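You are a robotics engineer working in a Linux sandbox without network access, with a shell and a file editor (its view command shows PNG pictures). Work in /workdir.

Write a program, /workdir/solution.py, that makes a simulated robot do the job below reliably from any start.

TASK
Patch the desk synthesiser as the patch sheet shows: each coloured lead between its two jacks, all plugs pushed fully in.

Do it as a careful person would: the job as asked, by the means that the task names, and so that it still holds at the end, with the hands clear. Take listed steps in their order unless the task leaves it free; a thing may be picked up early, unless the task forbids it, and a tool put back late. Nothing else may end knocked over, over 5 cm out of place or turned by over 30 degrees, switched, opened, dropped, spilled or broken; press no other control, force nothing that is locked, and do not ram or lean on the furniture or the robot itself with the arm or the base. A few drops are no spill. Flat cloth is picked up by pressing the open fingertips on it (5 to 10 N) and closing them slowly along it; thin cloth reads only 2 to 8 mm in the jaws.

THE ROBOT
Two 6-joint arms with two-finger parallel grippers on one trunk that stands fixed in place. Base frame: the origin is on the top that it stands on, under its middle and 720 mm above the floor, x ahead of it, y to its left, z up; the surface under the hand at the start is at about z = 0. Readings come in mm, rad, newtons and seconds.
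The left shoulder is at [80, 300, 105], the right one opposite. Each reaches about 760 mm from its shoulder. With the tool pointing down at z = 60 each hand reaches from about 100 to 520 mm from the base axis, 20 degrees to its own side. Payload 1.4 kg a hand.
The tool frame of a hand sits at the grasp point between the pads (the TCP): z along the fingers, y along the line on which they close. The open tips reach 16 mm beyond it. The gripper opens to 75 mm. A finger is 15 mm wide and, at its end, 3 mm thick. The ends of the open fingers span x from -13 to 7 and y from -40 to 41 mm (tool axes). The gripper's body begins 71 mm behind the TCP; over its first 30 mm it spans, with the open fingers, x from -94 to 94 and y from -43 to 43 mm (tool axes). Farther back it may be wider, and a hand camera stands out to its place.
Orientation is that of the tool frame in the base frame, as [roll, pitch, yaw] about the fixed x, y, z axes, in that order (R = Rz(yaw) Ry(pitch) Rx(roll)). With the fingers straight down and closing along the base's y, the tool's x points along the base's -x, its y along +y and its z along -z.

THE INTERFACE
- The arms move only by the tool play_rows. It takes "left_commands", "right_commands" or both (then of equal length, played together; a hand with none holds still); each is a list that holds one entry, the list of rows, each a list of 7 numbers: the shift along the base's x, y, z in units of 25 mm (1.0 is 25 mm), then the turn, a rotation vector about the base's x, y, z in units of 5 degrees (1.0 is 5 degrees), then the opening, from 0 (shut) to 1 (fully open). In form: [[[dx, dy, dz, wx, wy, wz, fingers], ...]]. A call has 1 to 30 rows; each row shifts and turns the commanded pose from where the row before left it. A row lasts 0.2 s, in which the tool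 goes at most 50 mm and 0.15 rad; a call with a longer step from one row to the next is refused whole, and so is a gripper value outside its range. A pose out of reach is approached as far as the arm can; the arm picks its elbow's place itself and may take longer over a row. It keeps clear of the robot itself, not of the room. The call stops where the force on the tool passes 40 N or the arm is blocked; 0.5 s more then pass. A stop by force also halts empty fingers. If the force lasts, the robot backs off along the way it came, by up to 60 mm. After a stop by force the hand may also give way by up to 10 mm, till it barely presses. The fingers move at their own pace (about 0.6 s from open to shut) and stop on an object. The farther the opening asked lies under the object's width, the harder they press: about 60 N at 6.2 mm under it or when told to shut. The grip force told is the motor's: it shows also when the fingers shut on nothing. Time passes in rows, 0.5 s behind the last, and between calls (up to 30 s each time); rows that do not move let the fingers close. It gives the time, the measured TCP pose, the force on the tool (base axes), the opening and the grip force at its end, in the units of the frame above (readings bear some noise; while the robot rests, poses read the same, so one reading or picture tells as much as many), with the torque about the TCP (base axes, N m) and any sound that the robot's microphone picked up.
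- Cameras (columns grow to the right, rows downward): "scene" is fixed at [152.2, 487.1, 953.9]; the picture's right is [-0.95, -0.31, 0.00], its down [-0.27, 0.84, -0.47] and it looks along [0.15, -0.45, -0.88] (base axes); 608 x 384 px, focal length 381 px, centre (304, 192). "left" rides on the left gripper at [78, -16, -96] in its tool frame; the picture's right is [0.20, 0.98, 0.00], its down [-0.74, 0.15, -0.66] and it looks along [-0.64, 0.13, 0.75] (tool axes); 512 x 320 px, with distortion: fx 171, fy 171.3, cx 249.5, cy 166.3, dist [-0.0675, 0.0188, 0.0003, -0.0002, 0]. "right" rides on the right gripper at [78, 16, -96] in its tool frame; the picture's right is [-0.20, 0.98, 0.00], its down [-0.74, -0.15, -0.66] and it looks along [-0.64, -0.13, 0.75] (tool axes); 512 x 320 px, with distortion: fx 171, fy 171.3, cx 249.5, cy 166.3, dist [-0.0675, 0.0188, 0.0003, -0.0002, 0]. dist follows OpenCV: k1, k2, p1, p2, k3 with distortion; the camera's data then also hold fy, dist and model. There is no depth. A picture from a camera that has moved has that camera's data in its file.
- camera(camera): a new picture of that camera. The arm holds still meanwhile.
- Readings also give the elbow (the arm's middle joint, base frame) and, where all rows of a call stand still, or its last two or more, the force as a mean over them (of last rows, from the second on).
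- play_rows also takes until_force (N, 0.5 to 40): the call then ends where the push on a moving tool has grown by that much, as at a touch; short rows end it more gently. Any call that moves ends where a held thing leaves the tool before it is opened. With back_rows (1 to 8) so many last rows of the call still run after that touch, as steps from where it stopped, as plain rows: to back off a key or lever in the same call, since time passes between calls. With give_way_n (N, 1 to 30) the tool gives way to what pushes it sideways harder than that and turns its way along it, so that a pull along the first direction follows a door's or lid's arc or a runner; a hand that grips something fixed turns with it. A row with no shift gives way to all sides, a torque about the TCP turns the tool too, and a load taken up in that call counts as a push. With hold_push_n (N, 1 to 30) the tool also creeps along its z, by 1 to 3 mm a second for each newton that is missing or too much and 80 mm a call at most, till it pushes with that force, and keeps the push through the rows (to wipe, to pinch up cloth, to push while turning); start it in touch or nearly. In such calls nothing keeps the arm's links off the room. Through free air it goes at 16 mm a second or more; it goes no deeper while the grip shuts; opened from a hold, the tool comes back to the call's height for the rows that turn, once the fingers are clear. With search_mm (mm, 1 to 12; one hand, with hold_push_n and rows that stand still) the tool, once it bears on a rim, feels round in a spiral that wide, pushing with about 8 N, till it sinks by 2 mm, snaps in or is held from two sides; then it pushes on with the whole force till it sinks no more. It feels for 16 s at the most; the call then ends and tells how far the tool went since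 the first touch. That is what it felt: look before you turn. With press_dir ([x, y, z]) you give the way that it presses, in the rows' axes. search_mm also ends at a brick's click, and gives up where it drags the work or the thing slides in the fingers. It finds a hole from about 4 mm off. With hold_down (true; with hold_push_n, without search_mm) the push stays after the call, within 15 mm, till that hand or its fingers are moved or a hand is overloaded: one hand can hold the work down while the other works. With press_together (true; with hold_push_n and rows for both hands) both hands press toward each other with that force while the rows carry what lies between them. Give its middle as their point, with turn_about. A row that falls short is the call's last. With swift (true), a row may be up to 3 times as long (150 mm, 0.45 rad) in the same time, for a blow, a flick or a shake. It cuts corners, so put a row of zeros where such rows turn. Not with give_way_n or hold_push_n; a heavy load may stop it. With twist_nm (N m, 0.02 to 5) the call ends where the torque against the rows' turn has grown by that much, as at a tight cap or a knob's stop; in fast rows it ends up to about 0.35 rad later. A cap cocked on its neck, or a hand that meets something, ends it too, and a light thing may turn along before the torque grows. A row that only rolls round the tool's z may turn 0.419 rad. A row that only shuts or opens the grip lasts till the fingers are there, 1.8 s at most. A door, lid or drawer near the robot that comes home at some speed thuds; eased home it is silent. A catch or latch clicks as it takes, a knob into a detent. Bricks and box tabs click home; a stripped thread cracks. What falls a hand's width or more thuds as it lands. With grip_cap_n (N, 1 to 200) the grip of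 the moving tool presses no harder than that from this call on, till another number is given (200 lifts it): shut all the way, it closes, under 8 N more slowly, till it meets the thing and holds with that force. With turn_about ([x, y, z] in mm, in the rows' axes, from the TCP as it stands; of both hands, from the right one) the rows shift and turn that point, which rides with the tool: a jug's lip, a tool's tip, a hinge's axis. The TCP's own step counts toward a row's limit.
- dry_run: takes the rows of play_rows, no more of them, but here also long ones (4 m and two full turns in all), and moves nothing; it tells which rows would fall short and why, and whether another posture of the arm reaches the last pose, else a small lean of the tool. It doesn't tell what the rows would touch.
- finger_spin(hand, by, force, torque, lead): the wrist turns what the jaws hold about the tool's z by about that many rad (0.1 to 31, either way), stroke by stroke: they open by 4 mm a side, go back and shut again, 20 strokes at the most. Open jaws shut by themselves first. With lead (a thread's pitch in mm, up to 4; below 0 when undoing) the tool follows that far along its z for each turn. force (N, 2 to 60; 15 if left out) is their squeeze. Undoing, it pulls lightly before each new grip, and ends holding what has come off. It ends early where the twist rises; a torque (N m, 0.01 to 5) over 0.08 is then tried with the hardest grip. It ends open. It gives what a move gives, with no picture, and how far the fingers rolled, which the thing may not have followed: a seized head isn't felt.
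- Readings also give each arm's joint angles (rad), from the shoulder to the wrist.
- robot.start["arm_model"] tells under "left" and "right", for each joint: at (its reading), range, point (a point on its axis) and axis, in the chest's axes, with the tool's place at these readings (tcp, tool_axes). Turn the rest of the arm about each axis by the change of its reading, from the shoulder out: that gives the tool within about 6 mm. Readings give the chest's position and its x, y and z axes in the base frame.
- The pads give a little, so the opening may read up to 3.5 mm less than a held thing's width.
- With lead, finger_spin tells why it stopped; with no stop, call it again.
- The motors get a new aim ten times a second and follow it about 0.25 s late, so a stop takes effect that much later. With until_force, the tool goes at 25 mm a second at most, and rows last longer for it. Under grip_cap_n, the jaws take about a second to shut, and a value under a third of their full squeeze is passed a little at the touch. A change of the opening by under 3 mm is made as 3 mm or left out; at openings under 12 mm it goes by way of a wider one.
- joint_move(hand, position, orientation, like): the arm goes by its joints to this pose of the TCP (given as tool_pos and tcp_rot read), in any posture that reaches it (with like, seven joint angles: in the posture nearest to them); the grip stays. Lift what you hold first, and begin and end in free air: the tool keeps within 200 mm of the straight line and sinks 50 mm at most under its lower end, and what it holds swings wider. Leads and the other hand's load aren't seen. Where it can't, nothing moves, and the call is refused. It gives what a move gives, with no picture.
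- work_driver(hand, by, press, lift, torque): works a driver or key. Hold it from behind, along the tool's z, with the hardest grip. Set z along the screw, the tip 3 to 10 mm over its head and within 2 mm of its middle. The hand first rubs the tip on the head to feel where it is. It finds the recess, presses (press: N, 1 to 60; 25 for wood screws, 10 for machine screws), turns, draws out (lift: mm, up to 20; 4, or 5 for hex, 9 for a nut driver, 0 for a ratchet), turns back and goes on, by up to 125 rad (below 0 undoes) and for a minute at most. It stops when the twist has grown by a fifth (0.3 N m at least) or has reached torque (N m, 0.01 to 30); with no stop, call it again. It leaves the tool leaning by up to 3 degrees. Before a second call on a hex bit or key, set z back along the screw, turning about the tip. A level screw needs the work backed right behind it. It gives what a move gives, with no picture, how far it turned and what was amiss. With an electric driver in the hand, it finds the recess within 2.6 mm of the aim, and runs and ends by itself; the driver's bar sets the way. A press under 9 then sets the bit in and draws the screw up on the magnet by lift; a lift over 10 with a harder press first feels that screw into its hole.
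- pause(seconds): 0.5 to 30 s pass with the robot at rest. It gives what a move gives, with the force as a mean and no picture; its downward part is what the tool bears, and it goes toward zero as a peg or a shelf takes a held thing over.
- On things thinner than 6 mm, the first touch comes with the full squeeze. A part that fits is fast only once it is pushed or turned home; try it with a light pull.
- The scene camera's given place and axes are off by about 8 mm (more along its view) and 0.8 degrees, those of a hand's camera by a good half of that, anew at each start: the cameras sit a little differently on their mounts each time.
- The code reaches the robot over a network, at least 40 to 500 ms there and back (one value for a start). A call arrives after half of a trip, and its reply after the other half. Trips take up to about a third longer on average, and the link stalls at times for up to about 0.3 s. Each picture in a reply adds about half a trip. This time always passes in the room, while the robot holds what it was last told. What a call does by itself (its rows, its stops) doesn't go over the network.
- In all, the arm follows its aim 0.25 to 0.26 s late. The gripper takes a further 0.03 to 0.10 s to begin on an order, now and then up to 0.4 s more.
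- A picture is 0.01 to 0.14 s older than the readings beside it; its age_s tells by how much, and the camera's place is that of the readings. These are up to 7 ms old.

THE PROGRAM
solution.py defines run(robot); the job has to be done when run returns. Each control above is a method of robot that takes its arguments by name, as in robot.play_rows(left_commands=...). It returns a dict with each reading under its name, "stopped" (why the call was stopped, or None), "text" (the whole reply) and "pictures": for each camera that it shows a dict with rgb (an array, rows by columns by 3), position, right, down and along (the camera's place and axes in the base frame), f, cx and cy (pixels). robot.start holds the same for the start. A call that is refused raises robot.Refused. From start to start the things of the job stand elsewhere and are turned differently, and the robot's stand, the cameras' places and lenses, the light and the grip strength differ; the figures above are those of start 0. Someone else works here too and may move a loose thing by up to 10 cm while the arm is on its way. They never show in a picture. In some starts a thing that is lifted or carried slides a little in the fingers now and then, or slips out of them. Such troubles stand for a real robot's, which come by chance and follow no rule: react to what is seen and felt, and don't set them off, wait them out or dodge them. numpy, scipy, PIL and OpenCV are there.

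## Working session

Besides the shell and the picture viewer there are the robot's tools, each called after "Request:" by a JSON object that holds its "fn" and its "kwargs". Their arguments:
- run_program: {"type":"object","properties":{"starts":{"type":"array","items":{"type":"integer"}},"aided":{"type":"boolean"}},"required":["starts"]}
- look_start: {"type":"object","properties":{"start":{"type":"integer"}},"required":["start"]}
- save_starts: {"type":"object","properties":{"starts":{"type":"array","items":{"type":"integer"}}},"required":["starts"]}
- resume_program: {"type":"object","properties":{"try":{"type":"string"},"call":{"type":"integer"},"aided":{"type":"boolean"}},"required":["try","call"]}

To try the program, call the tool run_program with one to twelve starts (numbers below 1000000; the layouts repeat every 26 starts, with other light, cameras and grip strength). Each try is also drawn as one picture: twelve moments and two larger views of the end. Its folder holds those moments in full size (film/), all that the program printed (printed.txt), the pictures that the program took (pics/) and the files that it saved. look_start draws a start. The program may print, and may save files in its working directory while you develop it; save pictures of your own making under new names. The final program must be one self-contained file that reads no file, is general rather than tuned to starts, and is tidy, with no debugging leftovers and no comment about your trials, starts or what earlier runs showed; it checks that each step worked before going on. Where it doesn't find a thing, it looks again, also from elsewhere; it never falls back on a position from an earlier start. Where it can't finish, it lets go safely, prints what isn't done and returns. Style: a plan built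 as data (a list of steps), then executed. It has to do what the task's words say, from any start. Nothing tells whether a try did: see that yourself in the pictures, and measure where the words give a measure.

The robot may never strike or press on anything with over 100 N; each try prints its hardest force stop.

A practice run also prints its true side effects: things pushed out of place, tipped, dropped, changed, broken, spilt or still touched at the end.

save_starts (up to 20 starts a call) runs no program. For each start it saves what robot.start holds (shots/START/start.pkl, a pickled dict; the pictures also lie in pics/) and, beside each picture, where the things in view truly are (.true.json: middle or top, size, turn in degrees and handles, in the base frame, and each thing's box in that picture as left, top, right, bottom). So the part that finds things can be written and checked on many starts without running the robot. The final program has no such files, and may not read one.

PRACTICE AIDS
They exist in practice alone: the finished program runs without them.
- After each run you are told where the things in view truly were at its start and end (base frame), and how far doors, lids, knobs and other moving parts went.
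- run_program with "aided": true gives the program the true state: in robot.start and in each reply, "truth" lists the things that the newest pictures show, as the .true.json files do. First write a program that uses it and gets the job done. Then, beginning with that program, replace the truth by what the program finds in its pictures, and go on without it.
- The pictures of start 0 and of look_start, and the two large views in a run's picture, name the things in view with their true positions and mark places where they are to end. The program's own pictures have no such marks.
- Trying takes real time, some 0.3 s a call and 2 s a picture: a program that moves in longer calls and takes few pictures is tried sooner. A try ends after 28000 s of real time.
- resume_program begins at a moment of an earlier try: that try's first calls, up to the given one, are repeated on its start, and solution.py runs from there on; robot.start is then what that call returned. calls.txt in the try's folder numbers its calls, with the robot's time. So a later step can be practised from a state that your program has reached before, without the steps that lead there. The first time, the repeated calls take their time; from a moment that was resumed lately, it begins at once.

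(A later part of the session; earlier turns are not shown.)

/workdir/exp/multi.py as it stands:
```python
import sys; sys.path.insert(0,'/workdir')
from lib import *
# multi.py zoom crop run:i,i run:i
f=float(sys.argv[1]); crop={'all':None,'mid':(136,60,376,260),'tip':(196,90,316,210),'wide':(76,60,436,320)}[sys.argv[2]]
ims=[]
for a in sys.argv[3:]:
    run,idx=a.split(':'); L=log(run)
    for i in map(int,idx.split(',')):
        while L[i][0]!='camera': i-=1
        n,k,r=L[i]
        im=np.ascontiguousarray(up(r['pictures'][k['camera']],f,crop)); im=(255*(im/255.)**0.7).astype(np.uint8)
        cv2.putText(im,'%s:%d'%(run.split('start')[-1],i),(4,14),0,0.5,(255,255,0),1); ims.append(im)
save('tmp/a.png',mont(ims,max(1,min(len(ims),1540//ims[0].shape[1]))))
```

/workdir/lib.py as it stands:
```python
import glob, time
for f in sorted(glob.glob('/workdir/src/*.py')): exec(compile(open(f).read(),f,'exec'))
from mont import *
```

```bash
cd /workdir && grep -v -E "sees$|aimed|cal |touch|down|hold" runs/020_start8/dbg.txt | sed -n 1,140p | cut -c1-200
```

```text
[0] STEP park the left arm
[2] STEP park the right arm
[4] STEP measure the left fingers
[9] STEP measure the left arm
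[19] STEP measure the right fingers
[26] STEP measure the right arm
[36] STEP read the sheet
[36] sheet 0.7 ryrbubugyogo
[36] sheet 0.7 ryrbubugyogo
[36] STEP look over the desk
[39] right sees y0.95/0.00(318,-293,2) o0.95/0.00(363,-445,6) g0.95/0.00(508,-260,-21) o0.95/0.00(358,-405,6) g0.94/0.00(491,-297,-23) y0.93/0.02(318,-253,1)
[41] right sees g0.96/0.00(493,-297,-21) g0.95/0.00(509,-260,-21)
[45] left sees b0.95/0.00(371,318,0) r0.95/0.02(497,359,1) b0.95/0.00(371,278,0) r0.94/0.06(494,399,0) y0.67/0.88(234,558,51)
[45] STEP yellow lead into ENVELOPE GATE
[45] take yellow [ 318.19 -253.88] 1.95 right (False, 28, 0, 0) -0.05 8
[49] right sees y0.97/0.09(316,-252,2) y0.97/0.00(318,-292,1)
[62] press [15 16] [16.46 -3.19  1.88] [-8.9  0.2 -0.2] snap
[63] press [18.46 13.  ] [16.38 -3.24  1.5 ] [-10.2   0.5   2.3] 
[64] press [13.68  0.  ] [13.54 -1.02  0.87] [-1.2 -0.1  0.1] 
[67] seating 8 [ 0.86 -0.27] 0.96
[67] STEP yellow lead into SEQUENCER GATE
[69] right sees y0.94/0.00(319,-290,-43)
[69] take yellow [ 319.72 -290.35] -43.22 right (False, 28, 0, 0) 0.11 1
[71] right sees y0.96/0.00(319,-290,-43)
[84] press [15 16] [19.45 -4.06  0.99] [-8.4 -3.5 -1.3] snap
[85] press [21.45 13.  ] [19.93 -4.33  0.78] [-9.9  1.3  1.1] 
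[86] press [17.23  0.  ] [15.77 -1.43  0.63] [-1.3 -0.9  1.5] 
[89] seating 1 [ 0.68 -0.24] 0.96
[89] STEP blue lead into OSCILLATOR RAMP
[89] take blue [371.3  278.14] -1.0 left (False, 28, 0, 0) -0.28 3
[94] left sees b0.95/0.00(370,319,0) b0.94/0.00(370,278,-1)
[109] press [15 16] [ 1.91  5.8  -1.84] [-14.3  -2.2   0.8] 
[110] stuck [-4.69 -0.64 -4.09]
[111] press [3.43 0.  ] [2.57 1.91 1.67] [ 0.2 -0.8 -0.7] 
[116] press [15 16] [18.29  4.49  1.79] [-6.1 -0.1 -0.1] snap
[117] press [20.29 13.  ] [18.51  4.99  0.71] [-10.9   1.2   1.9] 
[118] press [15.81  0.  ] [15.67  1.89 -0.17] [-0.5 -0.4  2. ] 
[121] seating 3 [-0.37  0.26] 0.93
[121] STEP blue lead into FILTER IN
[123] left sees b0.96/0.00(356,310,39)
[123] take blue [356.43 310.8 ] 39.61 left (False, 28, 0, 0) -0.31 5
[125] left sees b0.94/0.00(355,311,40)
[138] press [15 16] [14.66  3.75  2.03] [-8.6  0.6  1.2] snap
[139] press [16.66 13.  ] [14.6   3.95  1.29] [-9.7 -0.1  3.8] 
[140] press [11.9  0. ] [11.74  0.68  0.76] [-2.  -0.3  1.1] 
[143] seating 5 [0.23 0.63] 0.93
[143] STEP green lead into AMPLIFIER IN
[143] take green [ 493.34 -297.59] -21.63 right (False, 28, 0, 0) 0.3 10
[148] right sees g0.96/0.00(508,-259,-21) g0.95/0.00(492,-296,-21)
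[161] press [15 16] [17.19 -2.95  1.65] [-8.4 -1.2  0.6] snap
[162] press [19.19 13.  ] [17.1  -3.03  1.33] [-9.6 -0.9  2.2] 
[163] press [14.4  0. ] [13.69  0.2   0.48] [ 0.4 -0.3  1.4] 
[166] seating 10 [ 0.25 -0.02] 0.94
[166] STEP green lead into FILTER OUT
[168] right sees g0.95/0.00(512,-248,-17)
[168] take green [ 512.79 -248.99] -17.6 right (False, 21, 12, 0) 2.35 7
[170] right sees g0.96/0.00(512,-248,-18)
[176] PRINT green lead into FILTER OUT: the right arm fell short of [312. -41. 105.]
[176] STEP green lead into FILTER OUT
[180] right sees g0.77/0.13(333,-120,-4) g0.67/0.29(319,-119,-4) g0.66/0.24(269,-81,168)
[182] right sees g0.75/0.24(344,-118,-4) g0.69/0.03(317,-176,-107) g0.66/0.32(271,-80,166)
[184] drag green [ 255.09 -108.66] -16.55 right (False, 2, 0, 0) [-87.11 -82.53   0.  ] [ 247.04 -148.61] 28.3
[189] cord held 1.6
[191] PRINT green lead into FILTER OUT: the right arm fell short of [ 167. -192.   26.]
[191] STEP green lead into FILTER OUT
[195] right sees g0.77/0.22(290,-155,-4) g0.74/0.05(248,-120,-10)
[197] right sees g0.75/0.34(300,-153,-5) g0.70/0.02(278,-205,-106) g0.69/0.27(247,-118,165)
[197] take green [ 300.98 -153.85] -5.47 right (False, 28, 0, 0) 3.22 7
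[199] right sees g0.86/0.19(248,-119,163) g0.77/0.19(305,-157,-6)
[200] PRINT green lead into FILTER OUT: the right arm was stopped: stopped in row 8 (right hand): the force on the tool passed its limit at 45 N (the readings are from after the stop); the commanded p
[200] STEP orange lead into AMPLIFIER LEVEL
[201] take orange [ 358.18 -405.64] 6.83 right (False, 28, 0, 0) -0.41 11
[203] right sees o0.97/0.01(363,-444,6) o0.96/0.00(358,-404,7)
[209] panel weak 0.42 120
[209] panel moved [-53.1  -14.23  -0.85  -0.    -0.    -0.13] 0.42
[216] press [15 16] [27.49 -5.57  2.06] [-1.6 -1.3 -1.6] 
[217] panel weak 0.32 5
[217] panel moved [10.54 -6.76  1.32 -0.   -0.01  0.03] 0.32
[217] stuck [9.9  0.22 0.64]
[218] press [24.79  0.  ] [25.46 -4.89  0.5 ] [-0.9 -1.8 -1.5] 
[222] seating 11 [ 5.88 -0.04] 0.96
[229] panel weak 0.32 5
[229] gripped 10.6 [-4.11 -0.   10.62] [-2.24  0.   12.82]
[230] press [10.12 15.  ] [17.4  -2.76  1.35] [-3.4 -0.4 -1.3] 
[231] press [19.4 18. ] [30.91 -6.51  1.68] [-3.9 -1.5 -1.3] 
[232] press [28.21  0.  ] [28.56 -5.28  0.21] [-1.1 -0.4  0.9] 
[235] panel moved [ 7.77 -5.46  0.1  -0.    0.    0.07] 0.51
[235] seating 11 [6.08 0.13] 0.96
[243] panel weak 0.33 5
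[243] gripped 10.6 [-2.32 -0.   11.36] [-2.24  0.   12.82]
[244] press [ 9.92 15.  ] [17.62 -3.57  1.4 ] [-5.5  0.4  1. ] 
[245] press [19.62 18.  ] [31.53 -7.09  1.61] [-3.4 -1.   0. ] 
[246] press [28.83  0.  ] [29.33 -5.17  0.14] [-1.3 -0.8  1.2] 
[249] panel moved [10.23 -6.67 -0.02 -0.    0.    0.06] 0.52
[249] seating 11 [6.07 0.34] 0.96
[257] gripped 10.6 [-4.15 -0.   10.65] [-2.24  0.   12.82]
[258] press [ 3.93 -8.  ] [-24.04  -5.06 -15.54] [ 0.3 -0.5  0.1] 
[259] press [-12.   0.] [-11.62  -0.84  -0.83] [ 0.5 -0.5 -0.1] 
[269] press [15 16] [26.95 -5.2   2.23] [-3.7 -1.6 -3.9] 
[270] panel weak 0.31 5
[270] panel moved [11.39 -7.43  1.34 -0.01 -0.01  0.03] 0.31
[270] stuck [9.26 0.22 0.34]
[271] press [24.25  0.  ] [24.68 -3.62  0.39] [-0.9 -0.3 -0.4] 
[275] seating 11 [5.55 0.17] 0.96
[282] gripped 10.4 [-3.27 -0.   11.03] [-2.24  0.   12.82]
[283] press [10.45 15.  ] [17.3  -2.42  0.82] [-6.7 -1.3  3.4] 
[284] press [19.3 18. ] [32.58 -6.09  1.98] [-3.6 -1.3 -1.7] 
[285] press [29.88  0.  ] [30.7  -5.08  0.37] [-1.2 -1.  -0.8] 
[288] panel moved [ 7.61 -4.43  0.01 -0.    0.01  0.07] 0.51
[288] seating 11 [6.25 0.26] 0.96
[296] gripped 10.4 [-3.18  0.   11.09] [-2.24  0.   12.82]
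[297] press [ 9.75 15.  ] [18.95 -3.61  1.53] [-6.2 -1.5 -0.6] 
[298] press [20.95 18.  ] [34.24 -6.71  1.8 ] [-3.9 -2.  -0.6] 
[299] press [31.54  0.  ] [32.09 -4.96  0.34] [-0.8 -2.1  0.4] 
[302] panel moved [12.03 -7.89  0.38 -0.    0.01  0.07] 0.49
[302] seating 11 [5.85 0.54] 0.97
[310] gripped 10.4 [-2.43 -0.   12.21] [-2.24  0.   12.82]
[311] press [ 4.15 -8.  ] [-30.4   -1.42 -19.66] [ 0.2 -0.3 -0.1] 
[312] press [-12.   0.] [-13.8   -0.57  -1.92] [ 1.4  0.2 -0.3] 
[322] press [15 16] [27.21 -5.17  3.12] [-3.4 -2.1 -0.6] 
[323] panel weak 0.32 5
[323] panel moved [11.45 -6.41  1.75 -0.01 -0.01  0.05] 0.32
[323] stuck [6.86 0.24 1.11]
[324] press [24.51  0.  ] [25.29 -4.78  1.23] [-1.1 -0.3 -0.3] 
[328] seating 11 [6.3  0.51] 0.96
[335] gripped 10.4 [-2.91 -0.   10.74] [-2.24  0.   12.82]
[336] press [ 9.7 15. ] [14.98  0.36  1.44] [-6.2 -1.4  3.2] snap
[337] press [16.98 13.  ] [15.35 -0.03  0.95] [-10.6  -2.4   4.3] 
[338] press [12.65  0.  ] [12.94  0.35 -0.03] [ 0.5 -0.6  1.8] 
[340] PRINT orange lead into AMPLIFIER LEVEL: the orange plug didn't go into AMPLIFIER LEVEL
[340] STEP orange lead into AMPLIFIER LEVEL
[341] seating 11 [0.98 0.55] 0.96
[341] STEP orange lead into ENVELOPE OUT
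[343] right sees o0.95/0.03(326,-390,-41)
[343] take orange [ 326.   -390.11] -41.27 right (False, 28, 0, 0) -0.06 9
[345] right sees o0.96/0.00(325,-390,-40)
[358] press [15 16] [13.03 -3.23  1.52] [-11.   -3.2   3. ] snap
[359] press [15.03 13.  ] [12.8  -3.27  1.4 ] [-10.1  -1.9   3.4] 
[360] press [10.1  0. ] [10.51 -1.36  0.53] [1.3 0.4 1. ] 
[363] seating 9 [1.92 0.26] 0.96
```

```bash
cd /workdir && python3 exp/multi.py 1 all 020_start8:168,170,180,182,187,195,197,199,209,222,343,363; cat exp/tr.py; python3 exp/tr.py 020_start8 green,desk 165 222 | cut -c1-250
```

```text
import sys; sys.path.insert(0,'/workdir')
from lib import *
L=log(sys.argv[1]); cols=sys.argv[2].split(',')
for i in range(int(sys.argv[3]),int(sys.argv[4])+1):
    n,k,r=L[i]
    side=k.get('camera') or list(k)[0].split('_')[0]
    print(i,n[:3],r.get(side+'_wrist_force'),r.get('heard') or '',*[(t['name'][0],*t['centre'],t['yaw'],t.get('tilt')) for t in r.get('truth') or [] if ('plug' in t['name'] or 'synth' in t['name']) and t['name'].split()[0] in cols])
165 pla [0.5, 0.5, -0.6]  ('g', 527.0, -255.0, 6.0, 71.0, 90) ('g', 365.0, -140.0, 30.0, -88.0, 90) ('d', 440.0, 6.0, 36.0, -88.0, 0)
166 cam None  ('g', 527.0, -255.0, 6.0, 71.0, 90) ('g', 365.0, -140.0, 30.0, -88.0, 90) ('d', 440.0, 6.0, 36.0, -88.0, 0)
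167 pla [-5.1, -0.1, -2.9]  ('g', 527.0, -255.0, 6.0, 71.0, 90) ('g', 365.0, -140.0, 30.0, -88.0, 90)
168 cam None  ('g', 527.0, -255.0, 6.0, 71.0, 90) ('g', 365.0, -140.0, 30.0, -88.0, 90)
169 pla [0.4, -0.1, 0.2]  ('g', 527.0, -255.0, 6.0, 71.0, 90) ('g', 365.0, -140.0, 30.0, -88.0, 90) ('d', 440.0, 6.0, 36.0, -88.0, 0)
170 cam None  ('g', 527.0, -255.0, 6.0, 71.0, 90) ('g', 365.0, -140.0, 30.0, -88.0, 90) ('d', 440.0, 6.0, 36.0, -88.0, 0)
171 pla [0.1, 0.2, 0.6]  ('g', 527.0, -255.0, 6.0, 71.0, 90) ('g', 365.0, -140.0, 30.0, -88.0, 90) ('d', 440.0, 6.0, 36.0, -88.0, 0)
172 pla [-2.1, 0.6, 4.6]  ('g', 527.0, -255.0, 6.0, 71.0, 90) ('g', 365.0, -140.0, 30.0, -88.0, 90) ('d', 440.0, 6.0, 36.0, -88.0, 0)
173 pla [-1.8, 0.1, 1.5]  ('g', 527.0, -256.0, 6.0, 70.0, 90) ('g', 365.0, -140.0, 30.0, -88.0, 90) ('d', 440.0, 6.0, 36.0, -88.0, 0)
174 pla [0.0, -0.3, -0.6]  ('g', 516.0, -252.0, 46.0, 69.0, 89) ('g', 365.0, -140.0, 30.0, -88.0, 90) ('d', 440.0, 6.0, 36.0, -88.0, 0)
175 pla [3.4, -2.7, -2.7]  ('g', 335.0, -89.0, 80.0, 91.0, 90) ('g', 330.0, -123.0, 30.0, -95.0, 90) ('d', 421.0, 14.0, 36.0, -95.0, 0)
176 pla [0.3, -1.2, -1.4]  ('g', 333.0, -97.0, 81.0, 90.0, 90) ('g', 330.0, -123.0, 30.0, -95.0, 90) ('d', 421.0, 14.0, 36.0, -95.0, 0)
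177 pla [-0.3, -0.3, 0.0]  ('g', 282.0, -85.0, 8.0, 78.0, 84) ('g', 330.0, -123.0, 30.0, -95.0, 90) ('d', 421.0, 14.0, 36.0, -95.0, 0)
178 pla [0.9, 1.1, 0.3]  ('g', 282.0, -85.0, 7.0, 77.0, 85) ('g', 330.0, -123.0, 30.0, -95.0, 90) ('d', 421.0, 14.0, 36.0, -95.0, 0)
179 pla [0.9, 1.2, 0.6]  ('g', 282.0, -85.0, 7.0, 77.0, 85) ('g', 330.0, -123.0, 30.0, -95.0, 90) ('d', 421.0, 14.0, 36.0, -95.0, 0)
180 cam None  ('g', 282.0, -85.0, 7.0, 77.0, 85) ('g', 330.0, -123.0, 30.0, -95.0, 90) ('d', 421.0, 14.0, 36.0, -95.0, 0)
181 pla [-1.0, -0.3, -0.5]  ('g', 282.0, -85.0, 7.0, 77.0, 85) ('g', 330.0, -123.0, 30.0, -95.0, 90) ('d', 421.0, 14.0, 36.0, -95.0, 0)
182 cam None  ('g', 282.0, -85.0, 7.0, 77.0, 85) ('g', 330.0, -123.0, 30.0, -95.0, 90) ('d', 421.0, 14.0, 36.0, -95.0, 0)
183 pla [0.5, 0.1, -0.2]  ('g', 282.0, -85.0, 7.0, 77.0, 85) ('g', 330.0, -123.0, 30.0, -95.0, 90) ('d', 421.0, 14.0, 36.0, -95.0, 0)
184 cam None  ('g', 282.0, -85.0, 7.0, 77.0, 85) ('g', 330.0, -123.0, 30.0, -95.0, 90) ('d', 421.0, 14.0, 36.0, -95.0, 0)
185 pla [-0.6, -0.9, 0.6]  ('g', 282.0, -85.0, 7.0, 77.0, 85) ('g', 330.0, -123.0, 30.0, -95.0, 90) ('d', 421.0, 14.0, 36.0, -95.0, 0)
186 cam None  ('g', 282.0, -85.0, 7.0, 77.0, 85) ('g', 330.0, -123.0, 30.0, -95.0, 90) ('d', 421.0, 14.0, 36.0, -95.0, 0)
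187 pla [1.0, 0.8, 1.4]  ('g', 281.0, -85.0, 7.0, 76.0, 84) ('g', 330.0, -123.0, 30.0, -95.0, 90) ('d', 421.0, 14.0, 36.0, -95.0, 0)
188 pla [-0.7, -0.6, 4.1]  ('g', 284.0, -81.0, 10.0, 67.0, 106) ('g', 330.0, -124.0, 29.0, -93.0, 95) ('d', 421.0, 14.0, 36.0, -95.0, 0)
189 pla [-2.1, 1.4, 2.5]  ('g', 283.0, -88.0, 10.0, 62.0, 106) ('g', 330.0, -125.0, 29.0, -90.0, 93) ('d', 421.0, 14.0, 36.0, -95.0, 0)
190 pla [10.2, 12.7, -12.7]  ('g', 254.0, -126.0, 15.0, 87.0, 57) ('g', 292.0, -157.0, 34.0, -89.0, 82) ('d', 387.0, -19.0, 36.0, -96.0, 0)
191 pla [3.2, 4.1, -9.3]  ('g', 258.0, -123.0, 13.0, 82.0, 61) ('g', 292.0, -156.0, 33.0, -91.0, 83) ('d', 387.0, -19.0, 36.0, -96.0, 0)
192 pla [-1.5, 0.4, -0.4]  ('g', 257.0, -122.0, 12.0, 81.0, 66) ('g', 292.0, -154.0, 30.0, -95.0, 90) ('d', 387.0, -19.0, 36.0, -96.0, 0)
193 pla [-0.1, 0.8, -1.0]  ('g', 257.0, -122.0, 12.0, 81.0, 66) ('g', 292.0, -154.0, 30.0, -95.0, 90) ('d', 387.0, -19.0, 36.0, -96.0, 0)
194 pla [-1.4, -1.2, -1.2]  ('g', 257.0, -122.0, 12.0, 81.0, 66) ('g', 292.0, -154.0, 30.0, -95.0, 90) ('d', 387.0, -19.0, 36.0, -96.0, 0)
195 cam None  ('g', 257.0, -122.0, 12.0, 81.0, 66) ('g', 292.0, -154.0, 30.0, -95.0, 90) ('d', 387.0, -19.0, 36.0, -96.0, 0)
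196 pla [0.5, 0.3, 0.4]  ('g', 257.0, -122.0, 12.0, 81.0, 66) ('g', 292.0, -154.0, 30.0, -95.0, 90) ('d', 387.0, -19.0, 36.0, -96.0, 0)
197 cam None  ('g', 257.0, -122.0, 12.0, 81.0, 66) ('g', 292.0, -154.0, 30.0, -95.0, 90) ('d', 387.0, -19.0, 36.0, -96.0, 0)
198 pla [0.3, 0.5, 0.6]  ('g', 257.0, -122.0, 12.0, 81.0, 66) ('g', 292.0, -154.0, 30.0, -95.0, 90) ('d', 387.0, -19.0, 36.0, -96.0, 0)
199 cam None  ('g', 257.0, -122.0, 12.0, 81.0, 66) ('g', 292.0, -154.0, 30.0, -95.0, 90) ('d', 387.0, -19.0, 36.0, -96.0, 0)
200 pla [0.1, -0.3, 2.0]  ('g', 257.0, -122.0, 12.0, 82.0, 66) ('g', 292.0, -154.0, 30.0, -95.0, 90) ('d', 387.0, -19.0, 36.0, -96.0, 0)
201 pla [0.0, 0.6, 0.0]  ('g', 257.0, -122.0, 12.0, 82.0, 66) ('g', 292.0, -154.0, 30.0, -95.0, 90) ('d', 387.0, -19.0, 36.0, -96.0, 0)
202 pla [0.3, -0.5, 0.8]  ('g', 257.0, -122.0, 12.0, 82.0, 66) ('g', 292.0, -154.0, 30.0, -95.0, 90)
203 cam None  ('g', 257.0, -122.0, 12.0, 82.0, 66) ('g', 292.0, -154.0, 30.0, -95.0, 90)
204 pla [0.9, 0.4, 0.9]  ('g', 257.0, -122.0, 12.0, 82.0, 66) ('g', 292.0, -154.0, 30.0, -95.0, 90)
205 pla [0.2, 1.1, 7.5]  ('g', 257.0, -122.0, 12.0, 82.0, 66) ('g', 292.0, -154.0, 30.0, -95.0, 90)
206 pla [-0.4, -0.2, 4.2]  ('g', 257.0, -122.0, 12.0, 82.0, 66) ('g', 292.0, -154.0, 30.0, -95.0, 90)
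207 pla [-0.5, 0.3, -0.3]  ('g', 257.0, -122.0, 12.0, 82.0, 66) ('g', 292.0, -154.0, 30.0, -95.0, 90)
208 pla [-1.1, 0.0, -1.0]  ('g', 257.0, -122.0, 12.0, 82.0, 66) ('g', 292.0, -154.0, 30.0, -95.0, 90) ('d', 387.0, -19.0, 36.0, -96.0, 0)
209 cam None  ('g', 257.0, -122.0, 12.0, 82.0, 66) ('g', 292.0, -154.0, 30.0, -95.0, 90) ('d', 387.0, -19.0, 36.0, -96.0, 0)
210 pla [2.2, -0.3, -0.2]  ('g', 252.0, -118.0, 15.0, 105.0, 58) ('g', 292.0, -154.0, 30.0, -96.0, 91) ('d', 387.0, -19.0, 36.0, -96.0, 0)
211 cam None  ('g', 251.0, -118.0, 15.0, 105.0, 58) ('g', 292.0, -154.0, 30.0, -96.0, 91) ('d', 387.0, -19.0, 36.0, -96.0, 0)
212 pla [0.7, 0.3, 0.1]  ('g', 254.0, -118.0, 12.0, 89.0, 64) ('g', 292.0, -154.0, 30.0, -96.0, 91) ('d', 387.0, -19.0, 36.0, -96.0, 0)
213 pla [-1.4, 0.6, -0.7]  ('g', 252.0, -118.0, 11.0, 86.0, 68) ('g', 292.0, -154.0, 30.0, -95.0, 91) ('d', 387.0, -19.0, 36.0, -96.0, 0)
214 pla [-0.7, 0.3, -0.9]  ('g', 251.0, -118.0, 11.0, 85.0, 68) ('g', 292.0, -154.0, 30.0, -95.0, 91) ('d', 387.0, -19.0, 36.0, -96.0, 0)
215 pla [-1.0, -0.2, 0.4]  ('g', 251.0, -118.0, 11.0, 87.0, 68) ('g', 292.0, -154.0, 30.0, -95.0, 91) ('d', 387.0, -19.0, 36.0, -96.0, 0)
216 pla [-1.6, -1.3, -1.6]  ('g', 263.0, -128.0, 11.0, 93.0, 68) ('g', 306.0, -161.0, 30.0, -93.0, 91) ('d', 395.0, -22.0, 36.0, -94.0, 0)
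217 cam None  ('g', 263.0, -128.0, 11.0, 93.0, 68) ('g', 306.0, -161.0, 30.0, -93.0, 91) ('d', 395.0, -22.0, 36.0, -94.0, 0)
218 pla [-0.9, -1.8, -1.5]  ('g', 263.0, -128.0, 10.0, 91.0, 70) ('g', 305.0, -161.0, 30.0, -93.0, 91) ('d', 395.0, -22.0, 36.0, -94.0, 0)
219 pla [-1.0, -1.2, -0.6]  ('g', 262.0, -127.0, 10.0, 95.0, 69) ('g', 306.0, -161.0, 30.0, -93.0, 91) ('d', 395.0, -22.0, 36.0, -94.0, 0)
220 pla [1.1, -0.1, -0.8]  ('g', 267.0, -127.0, 9.0, 87.0, 72) ('g', 306.0, -161.0, 30.0, -93.0, 91) ('d', 395.0, -22.0, 36.0, -94.0, 0)
221 pla [-1.0, 0.7, -1.0]  ('g', 267.0, -127.0, 9.0, 87.0, 72) ('g', 306.0, -161.0, 30.0, -93.0, 91) ('d', 395.0, -22.0, 36.0, -94.0, 0)
222 cam None  ('g', 267.0, -127.0, 9.0, 87.0, 72) ('g', 306.0, -161.0, 30.0, -93.0, 91) ('d', 395.0, -22.0, 36.0, -94.0, 0)
```

View /workdir/tmp/a.png

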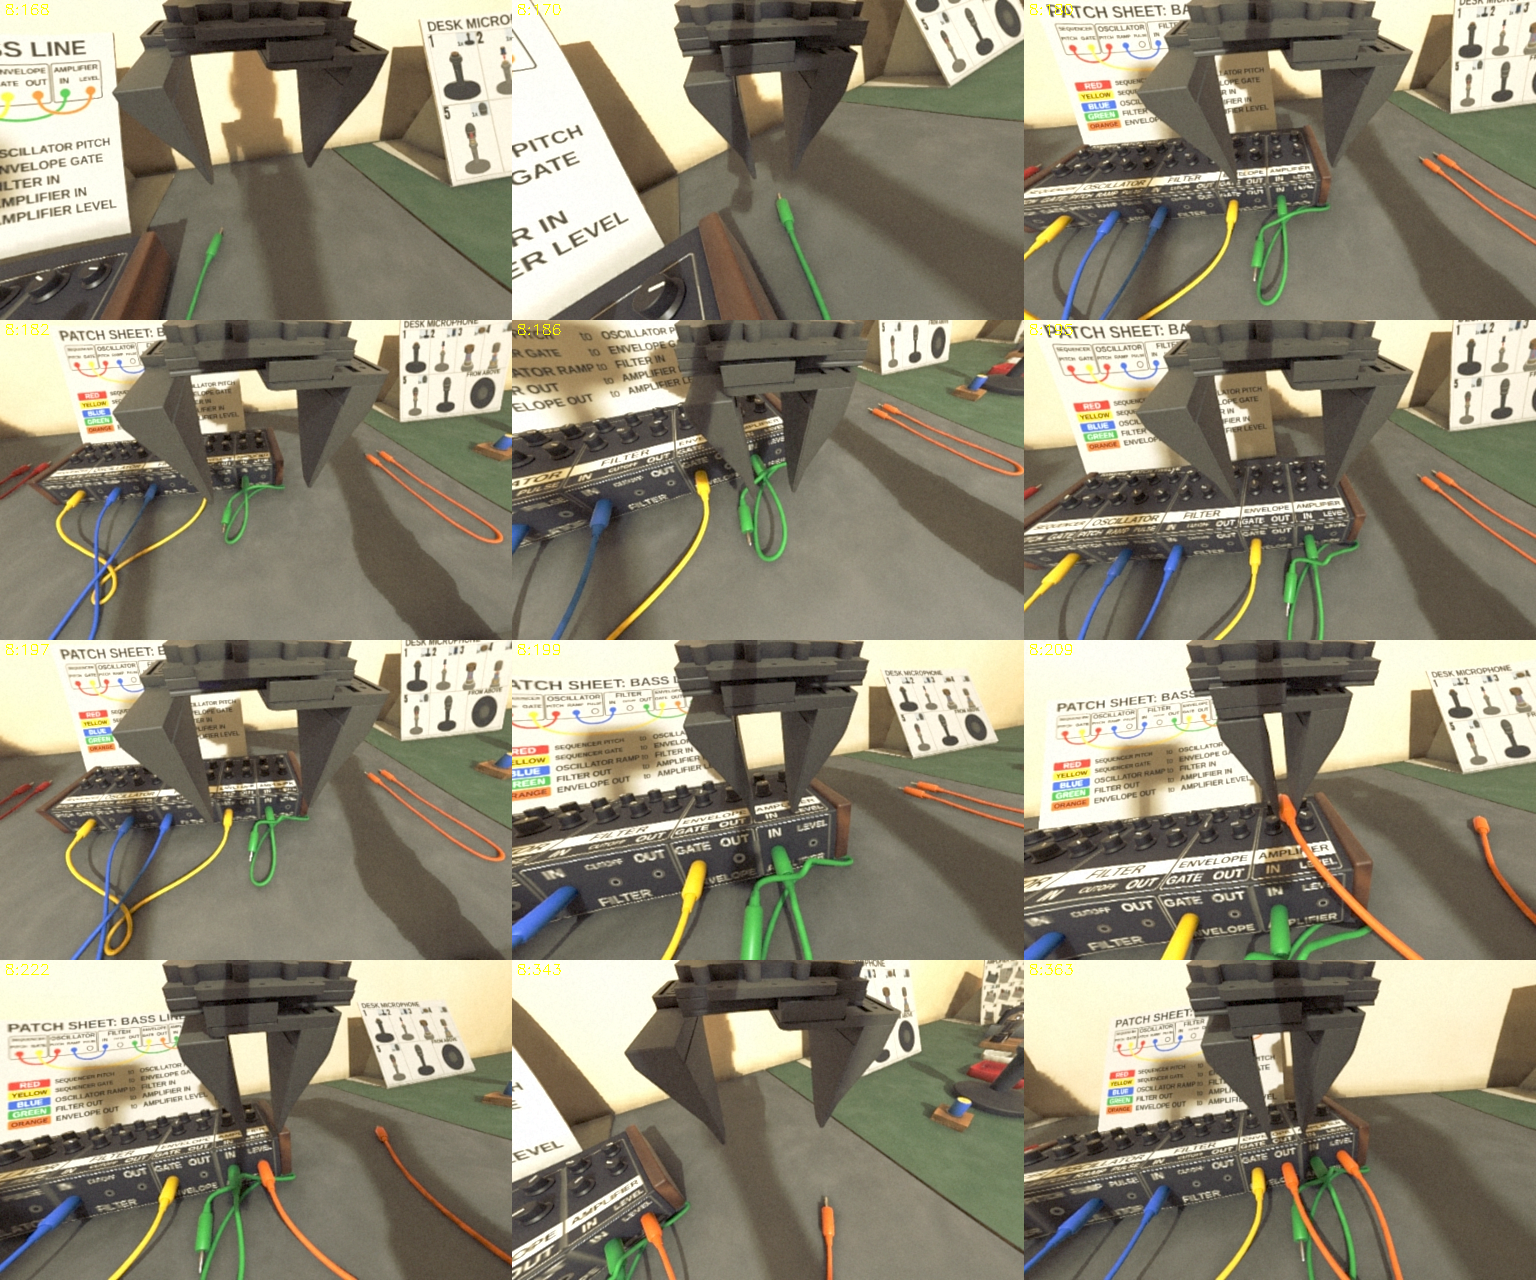

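```bash
cd /workdir && ls runs | tail -50 | tr '\n' ' '; for r in runs/01[6-9]_* runs/020_*; do echo "$r: $(grep -c . $r/printed.txt)"; grep -v -E "^calls|is patched" $r/printed.txt | cut -c1-130 | uniq -c | head -6; done
```

```text
009_start2 010_start18 010_start5 011_start18 011_start24 011_start9 012_start2 013_start0 014_start2 014_start24 014_start7 015_start3 016_start3 017_start1 017_start10 017_start12 017_start18 017_start21 017_start22 017_start23 017_start24 017_start5 017_start6 017_start7 017_start9 018_start1 018_start10 018_start11 018_start12 018_start14 018_start15 018_start16 018_start21 018_start22 018_start24 018_start7 018_start9 019_start7 020_start0 020_start10 020_start13 020_start16 020_start17 020_start19 020_start20 020_start22 020_start25 020_start4 020_start7 020_start8 runs/016_start3: 10
      1 0 28 0 z 8 15.3 [-1.8 -0.5  8.8] {'tip': -1.0, 'box+': 34.2, 'box-': 121.9, 'mid+': 34.2, 'cam': 63.8, 'rail': 59.6}
      1 the left hand can't reach [313. 100. 100.]
      1 0 28 -45 z 16 22.5 [-2.1  1.1  4.4] {'tip': 0.1, 'box+': 2.9, 'box-': 66.5, 'mid+': 33.8, 'cam': 65.9, 'rail': 21.5}
      1 0 52 0 z 8 14.5 [-3.1  1.4  6.8] {'tip': 0.8, 'box+': -18.0, 'box-': 132.3, 'mid+': -18.0, 'cam': 9.8, 'rail': 30.2}
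      1 0 42 28 z 16 22.3 [-1.3  0.5  4.4] {'tip': 1.6, 'box+': -6.8, 'box-': 103.9, 'mid+': 13.5, 'cam': 31.8, 'rail': 27.6}
      1 0 42 -28 z 12 20.7 [-4.8  3.8  8.6] {'tip': 0.1, 'box+': -11.5, 'box-': 101.4, 'mid+': 9.3, 'cam': 42.6, 'rail': 23.7}
runs/017_start1: 50
      1 orange lead into AMPLIFIER LEVEL: the right arm was stopped: stopped in row 22 (right hand): the arm was blocked; the commanded po
      1 orange lead into AMPLIFIER LEVEL: the right arm was stopped: stopped in row 23 (right hand): the force on the tool passed its limi
      1 orange lead into AMPLIFIER LEVEL: the right arm was stopped: stopped in row 1 (right hand): the force on the tool passed its limit
      1 orange lead into ENVELOPE OUT: the right arm was stopped: stopped in row 5 (right hand): the force on the tool passed its limit at
      1 orange lead into ENVELOPE OUT: the right arm was stopped: stopped in row 9 (right hand): the force on the tool passed its limit at
      1 orange lead into ENVELOPE OUT: the right arm fell short of [ 339. -283.   66.]
runs/017_start10: 47
      1 blue lead into OSCILLATOR RAMP: the left arm was stopped: stopped in row 23 (left hand): the arm was blocked; the commanded pose i
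      1 blue lead into OSCILLATOR RAMP: the left arm fell short of [311. 200.  40.]
      1 blue lead into OSCILLATOR RAMP: the left arm fell short of [321. 200. 105.]
      1 blue lead into FILTER IN: the left arm was stopped: stopped in row 8 (left hand): the force on the tool passed its limit at 42 N (
      1 blue lead into FILTER IN: the left arm was stopped: stopped in row 7 (left hand): the force on the tool passed its limit at 44 N (
      1 blue lead into FILTER IN: the left arm was stopped: stopped in row 1 (left hand): the force on the tool passed its limit at 44 N (
runs/017_start12: 12
      1 orange lead into AMPLIFIER LEVEL: the panel doesn't show
      1 orange lead into ENVELOPE OUT: the right arm was stopped: stopped in row 8 (right hand): the arm was blocked; the commanded pose i
      8 orange lead into ENVELOPE OUT: no orange plug was found that a hand can take
      1 Not done: yellow lead into ENVELOPE GATE; orange lead into ENVELOPE OUT
runs/017_start18: 2
runs/017_start21: 50
      1 green lead into AMPLIFIER IN: the right arm was stopped: stopped in row 7 (right hand): the arm was blocked; the commanded pose is
      1 green lead into AMPLIFIER IN: the right arm was stopped: stopped in row 21 (right hand): the force on the tool passed its limit at
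      1 green lead into AMPLIFIER IN: the right arm fell short of [ 289. -211.   67.]
      1 green lead into FILTER OUT: the right arm fell short of [ 297. -217.  105.]
      1 green lead into FILTER OUT: the fingers closed to 1.4 mm, not on the green plug
      1 green lead into FILTER OUT: the right arm fell short of [ 287. -204.  105.]
runs/017_start22: 35
      1 blue lead into FILTER IN: the blue plug didn't go into FILTER IN
      1 blue lead into FILTER IN: the right arm fell short of [ 452. -320.  140.]
      1 blue lead into FILTER IN: the blue plug didn't go into FILTER IN
      1 red lead into SEQUENCER PITCH: the left arm was stopped: stopped in row 21 (left hand): the arm was blocked; the commanded pose is
      1 red lead into SEQUENCER PITCH: the left arm was stopped: stopped in row 20 (left hand): the force on the tool passed its limit at 
      1 red lead into SEQUENCER PITCH: the left arm was stopped: stopped in row 7 (left hand): the force on the tool passed its limit at 4
runs/017_start23: 2
runs/017_start24: 26
      1 yellow lead into SEQUENCER GATE: the panel doesn't show
      1 yellow lead into SEQUENCER GATE: the fingers closed to 0.0 mm, not on the yellow plug
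      1 yellow lead into SEQUENCER GATE: the right hand can't reach [309. 198. 105.]
      3 check all plugs: the right hand can't reach [309. 198. 105.]
      3 yellow lead into SEQUENCER GATE: the right hand can't reach [309. 198. 105.]
      3 check all plugs: the right hand can't reach [309. 198. 105.]
runs/017_start5: 5
      1 orange lead into ENVELOPE OUT: the right arm was stopped: stopped in row 15 (right hand): the held thing left the tool; the comman
      1 orange lead into ENVELOPE OUT: the fingers closed to 2.3 mm, not on the orange plug
      1 orange lead into ENVELOPE OUT: the right arm was stopped: stopped in row 6 (right hand): the held thing left the tool; the command
runs/017_start6: 2
runs/017_start7: 98
      1 yellow lead into SEQUENCER GATE: the right arm fell short of [226. 246. 105.]
      1 yellow lead into SEQUENCER GATE: the fingers closed to 0.0 mm, not on the yellow plug
      1 yellow lead into SEQUENCER GATE: the right hand can't reach [220. 241. 105.]
      3 red lead into SEQUENCER PITCH: the right hand can't reach [220. 241. 105.]
      3 red lead into OSCILLATOR PITCH: the right hand can't reach [220. 241. 105.]
      3 blue lead into OSCILLATOR RAMP: the right hand can't reach [220. 241. 105.]
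runs/017_start9: 32
      1 green lead into AMPLIFIER IN: the right arm was stopped: stopped in row 22 (right hand): the arm was blocked; the commanded pose i
      1 green lead into AMPLIFIER IN: the right arm was stopped: stopped in row 23 (right hand): the force on the tool passed its limit at
      1 green lead into AMPLIFIER IN: the right arm fell short of [ 281. -244.   42.]
      1 green lead into FILTER OUT: the right arm fell short of [ 296. -241.  105.]
      3 orange lead into AMPLIFIER LEVEL: the panel doesn't show
      1 orange lead into ENVELOPE OUT: the right arm was stopped: stopped in row 23 (right hand): the arm was blocked; the commanded pose 
runs/018_start1: 2
runs/018_start10: 8
      1 green lead into AMPLIFIER IN: the green plug didn't go into AMPLIFIER IN
      1 green lead into FILTER OUT: the fingers closed to 14.0 mm, not on the green plug
      1 green lead into FILTER OUT: the right arm fell short of [303.  42.  63.]
      1 green lead into FILTER OUT: the fingers closed to 0.0 mm, not on the green plug
      1 green lead into FILTER OUT: the left arm was stopped: stopped in row 5 (left hand): the force on the tool passed its limit at 43 N
      1 green lead into FILTER OUT: the fingers closed to 0.0 mm, not on the green plug
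runs/018_start11: 3
      1 green lead into FILTER OUT: the fingers closed to 14.3 mm, not on the green plug
runs/018_start12: 2
runs/018_start14: 2
runs/018_start15: 2
runs/018_start16: 3
      1 yellow lead into SEQUENCER GATE: the right arm fell short of [324. 127.  65.]
runs/018_start21: 3
      1 orange lead into ENVELOPE OUT: the right arm was stopped: stopped in row 16 (right hand): the arm was blocked; the commanded pose 
runs/018_start22: 11
      7 blue lead into FILTER IN: no blue plug was found that a hand can take
      2 blue lead into FILTER IN: the blue plug didn't go into FILTER IN
      1 Not done: blue lead into FILTER IN
runs/018_start24: 2
runs/018_start7: 12
      3 red lead into SEQUENCER PITCH: the right arm was stopped: right hand out of reach, approached as far as the arm can
      1 red lead into OSCILLATOR PITCH: the fingers closed to 21.9 mm, not on the red plug
      2 red lead into OSCILLATOR PITCH: no red plug was found that a hand can take
      1 blue lead into FILTER IN: the left arm was stopped: stopped in row 6 (left hand): the force on the tool passed its limit at 40 N (
      3 red lead into OSCILLATOR PITCH: no red plug was found that a hand can take
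      1 Not done: red lead into OSCILLATOR PITCH
runs/018_start9: 2
runs/019_start7: 33
      1 42 28 20 depth 22 cam [ 85. -30.  26.] 90 room 0.01 right hand would fall short: row 1, 2, 4, 5, 6, 7, 8, 9, 10, 11, 12, 13, 14, 1
      1 42 28 30 depth 8 cam [ 71. -42.  25.] 83 room 0.33 right hand would fall short: row 8, 9, 10, 11, 12, 13, 14, 15, 16, 17, 18, 19, 
      1 42 28 40 depth -28 cam [ 36. -54.  21.] 65 room 0.52 right hand would fall short: row 26 (row 26: the arm would meet the other arm
      1 42 28 50 depth -36 cam [ 29. -64.  16.] 70 room 0.63 every row is in reach
      1 42 21 20 depth 22 cam [ 90. -35.  39.] 97 room -1.00 right hand would fall short: row 1, 2, 11, 12, 13, 14, 15, 16, 17, 18, 19, 20
      1 42 21 30 depth -36 cam [ 33. -51.  37.] 61 room 0.35 every row is in reach
runs/020_start0: 2
runs/020_start10: 17
      1 blue lead into OSCILLATOR RAMP: the fingers closed to 22.1 mm, not on the blue plug
      2 blue lead into OSCILLATOR RAMP: no blue plug was found
      1 green lead into AMPLIFIER IN: the fingers closed to 22.1 mm, not on the green plug
      1 green lead into AMPLIFIER IN: the fingers closed to 21.6 mm, not on the green plug
      1 green lead into AMPLIFIER IN: the green plug didn't go into AMPLIFIER IN
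      1 green lead into FILTER OUT: the left arm fell short of [288.  74. 105.]
runs/020_start13: 5
      1 yellow lead into SEQUENCER GATE: the right arm was stopped: right hand out of reach, approached as far as the arm can
      2 yellow lead into SEQUENCER GATE: no hand can take the yellow plug
runs/020_start16: 2
runs/020_start17: 2
runs/020_start19: 2
runs/020_start20: 4
      1 blue lead into OSCILLATOR RAMP: the left arm fell short of [260. 568.  71.]
      1 blue lead into OSCILLATOR RAMP: the left arm was stopped: left hand out of reach, approached as far as the arm can
runs/020_start22: 3
      1 red lead into SEQUENCER PITCH: the left arm was stopped: stopped in row 6 (left hand): the force on the tool passed its limit at 4
runs/020_start25: 3
      1 orange lead into AMPLIFIER LEVEL: the orange cord doesn't lie as thought
runs/020_start4: 2
runs/020_start7: 12
      1 red lead into SEQUENCER PITCH: the right arm was stopped: stopped in row 16 (right hand): the force on the tool passed its limit a
      3 blue lead into FILTER IN: no hand can take the blue plug
      1 blue lead into FILTER IN: the left arm was stopped: stopped in row 16 (left hand): the force on the tool passed its limit at 40 N 
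      5 blue lead into FILTER IN: something is in the left fingers' way
      1 Not done: blue lead into FILTER IN
runs/020_start8: 7
      1 green lead into FILTER OUT: the right arm fell short of [312. -41. 105.]
      1 green lead into FILTER OUT: the right arm fell short of [ 167. -192.   26.]
      1 green lead into FILTER OUT: the right arm was stopped: stopped in row 8 (right hand): the force on the tool passed its limit at 45
      1 orange lead into AMPLIFIER LEVEL: the orange plug didn't go into AMPLIFIER LEVEL
      1 green lead into FILTER OUT: the right arm fell short of [ 260. -326.  105.]
```

```bash
cd /workdir && for s in 20 22 25 13; do echo == $s; grep -v -E "sees$|aimed|cal |press|seating" runs/020_start$s/dbg.txt | grep -B8 -A6 -E "PRINT .*:" | cut -c1-230 | head -48; done
```

```text
== 20
[182] down [ 0.   -0.86  0.42] 0.36
[188] hold [ 0.2  -0.22] 0.88 10.4
[198] STEP blue lead into OSCILLATOR RAMP
[198] take blue [228.53 287.4 ] 38.57 left (False, 28, 0, 0) 0.31 3
[203] take blue [252.37 255.27] 36.94 left (False, 28, 0, 0) 0.83 3
[223] left sees b0.69/0.09(251,520,-93) b0.69/0.13(262,575,74)
[225] left sees b0.72/0.36(227,271,53) b0.66/0.36(219,282,-144)
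[245] take blue [262.21 575.42] 74.38 left (False, 28, 0, 0) 3.52 3
[249] PRINT blue lead into OSCILLATOR RAMP: the left arm fell short of [260. 568.  71.]
[249] STEP blue lead into OSCILLATOR RAMP
[266] left sees b0.73/0.05(249,521,-96)
[268] left sees b0.73/0.38(227,271,52) b0.72/0.35(227,288,38)
[288] take blue [227.43 271.18] 52.11 left (False, 28, 0, 0) 4.84 3
[292] left sees b0.74/0.37(225,287,41)
[299] left sees b0.77/0.44(227,285,39)
--
[373] left sees b0.70/0.36(227,270,52) b0.69/0.35(227,288,37)
[393] take blue [227.45 270.87] 52.66 left (False, 28, 12, 0) 6.51 3
[404] left sees b0.78/0.42(227,286,39)
[414] left sees b0.79/0.38(226,286,40) b0.71/0.04(268,590,74)
[416] drag blue [181.52 247.23] 40.09 left (False, 2, 0, 0) [-49.23  -8.76   0.  ] [186.97 263.2 ] 24.34
[420] touch -2.27 [-0.9  1.6  7.6]
[420] down [-0.51  0.69 -2.27] -2.0
[421] cord held 1.6
[422] PRINT blue lead into OSCILLATOR RAMP: the left arm was stopped: left hand out of reach, approached as far as the arm can
[422] STEP blue lead into OSCILLATOR RAMP
[426] left sees b0.95/0.00(204,295,47) b0.94/0.00(226,268,46)
[426] take blue [204.07 295.95] 47.49 left (False, 28, 0, 0) 0.3 3
[428] left sees b0.95/0.00(225,269,45) b0.90/0.00(203,298,48)
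[430] touch -1.22 [-2.   0.5  9.4]
[430] down [-0.51  0.06 -1.2 ] -1.22
== 22
[175] down [-0.07 -0.72 -0.15] -0.19
[181] hold [-0.46 -0.24] 0.87 10.4
[191] STEP red lead into SEQUENCER PITCH
[191] take red [374.16 355.48] -10.47 left (False, 28, 0, 0) -0.28 0
[196] take red [374.65 392.43] 2.45 left (False, 28, 0, 0) -0.03 0
[204] left sees r0.80/0.52(266,307,56)
[204] take red [266.92 307.61] 56.22 left (False, 28, 0, 0) 4.88 0
[206] left sees r0.86/0.48(277,297,59) r0.84/0.50(266,310,56)
[208] PRINT red lead into SEQUENCER PITCH: the left arm was stopped: stopped in row 6 (left hand): the force on the tool passed its limit at 40 N (the readings are from after the stop); the commanded pose is now the measured one
[208] STEP red lead into SEQUENCER PITCH
[209] take red [277.02 297.95] 59.24 left (False, 28, 12, 0) 6.92 0
[211] left sees r0.96/0.04(281,294,58) r0.96/0.02(262,311,55)
[213] touch -0.1 [-0.6 -0.6  7.8]
[213] down [ 0.37 -0.59 -0.12] -0.1
[219] hold [-0.02 -0.03] 0.84 10.4
== 25
[211] down [ 0.18 -0.7   0.16] 0.02
[217] hold [-1.56 -0.39] 0.81 10.6
[227] STEP orange lead into AMPLIFIER LEVEL
[227] take orange [ 346.61 -470.48] 25.04 right (False, 28, 0, 0) 0.64 11
[229] take orange [ 363.66 -506.96] 25.74 right (False, 28, 0, 0) 2.61 11
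[257] left sees o0.68/0.42(315,550,-94)
[263] left sees o0.78/0.39(265,557,-80)
[267] drag orange [259.99 596.91] -92.6 left (True, 2, 0, 0) [-119.88    5.44    0.  ] [179.17 595.95] -9.31
[269] PRINT orange lead into AMPLIFIER LEVEL: the orange cord doesn't lie as thought
[269] STEP orange lead into AMPLIFIER LEVEL
[277] right sees o0.66/0.62(214,-187,88)
[303] left sees o0.75/0.51(263,565,101)
[307] drag orange [ 218.63 -277.98] 92.33 right (False, 2, 0, 0) [  3.46 -84.93   0.  ] [ 218.25 -272.77] 92.44
[311] touch -2.27 [-0.3  0.7  7. ]
[311] down [-1.14 -0.81 -2.27] -2.0
== 13
[100] down [ 0.32  0.35 -0.05] -0.1
[106] hold [-0.81 -0.33] 0.88 10.5
[116] STEP yellow lead into SEQUENCER GATE
[120] right sees y0.96/0.06(276,-223,-28)
[122] drag yellow [ 216.13 -188.2 ] -28.26 right (True, 2, 0, 0) [-119.94   -3.64    0.  ] [ 165.88 -198.23] -5.24
[126] touch -2.13 [-1.1 -0.9  7.8]
[126] down [ 0.31  0.9  -2.1 ] -2.0
[127] cord held 1.6
[128] PRINT yellow lead into SEQUENCER GATE: the right arm was stopped: right hand out of reach, approached as far as the arm can
[128] STEP yellow lead into SEQUENCER GATE
[138] PRINT yellow lead into SEQUENCER GATE: no hand can take the yellow plug
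[138] STEP yellow lead into SEQUENCER GATE
[146] PRINT yellow lead into SEQUENCER GATE: no hand can take the yellow plug
[146] STEP green lead into AMPLIFIER IN
[146] take green [ 439.39 -345.75] -0.99 right (False, 28, 0, 0) -0.35 10
[148] right sees g0.96/0.00(438,-387,0) g0.94/0.00(438,-346,0)
[150] touch -0.23 [-2.5 -0.1  6.2]
[150] down [-0.61 -0.26 -0.17] -0.23
[156] hold [ 0.28 -0.19] 0.85 10.5
```

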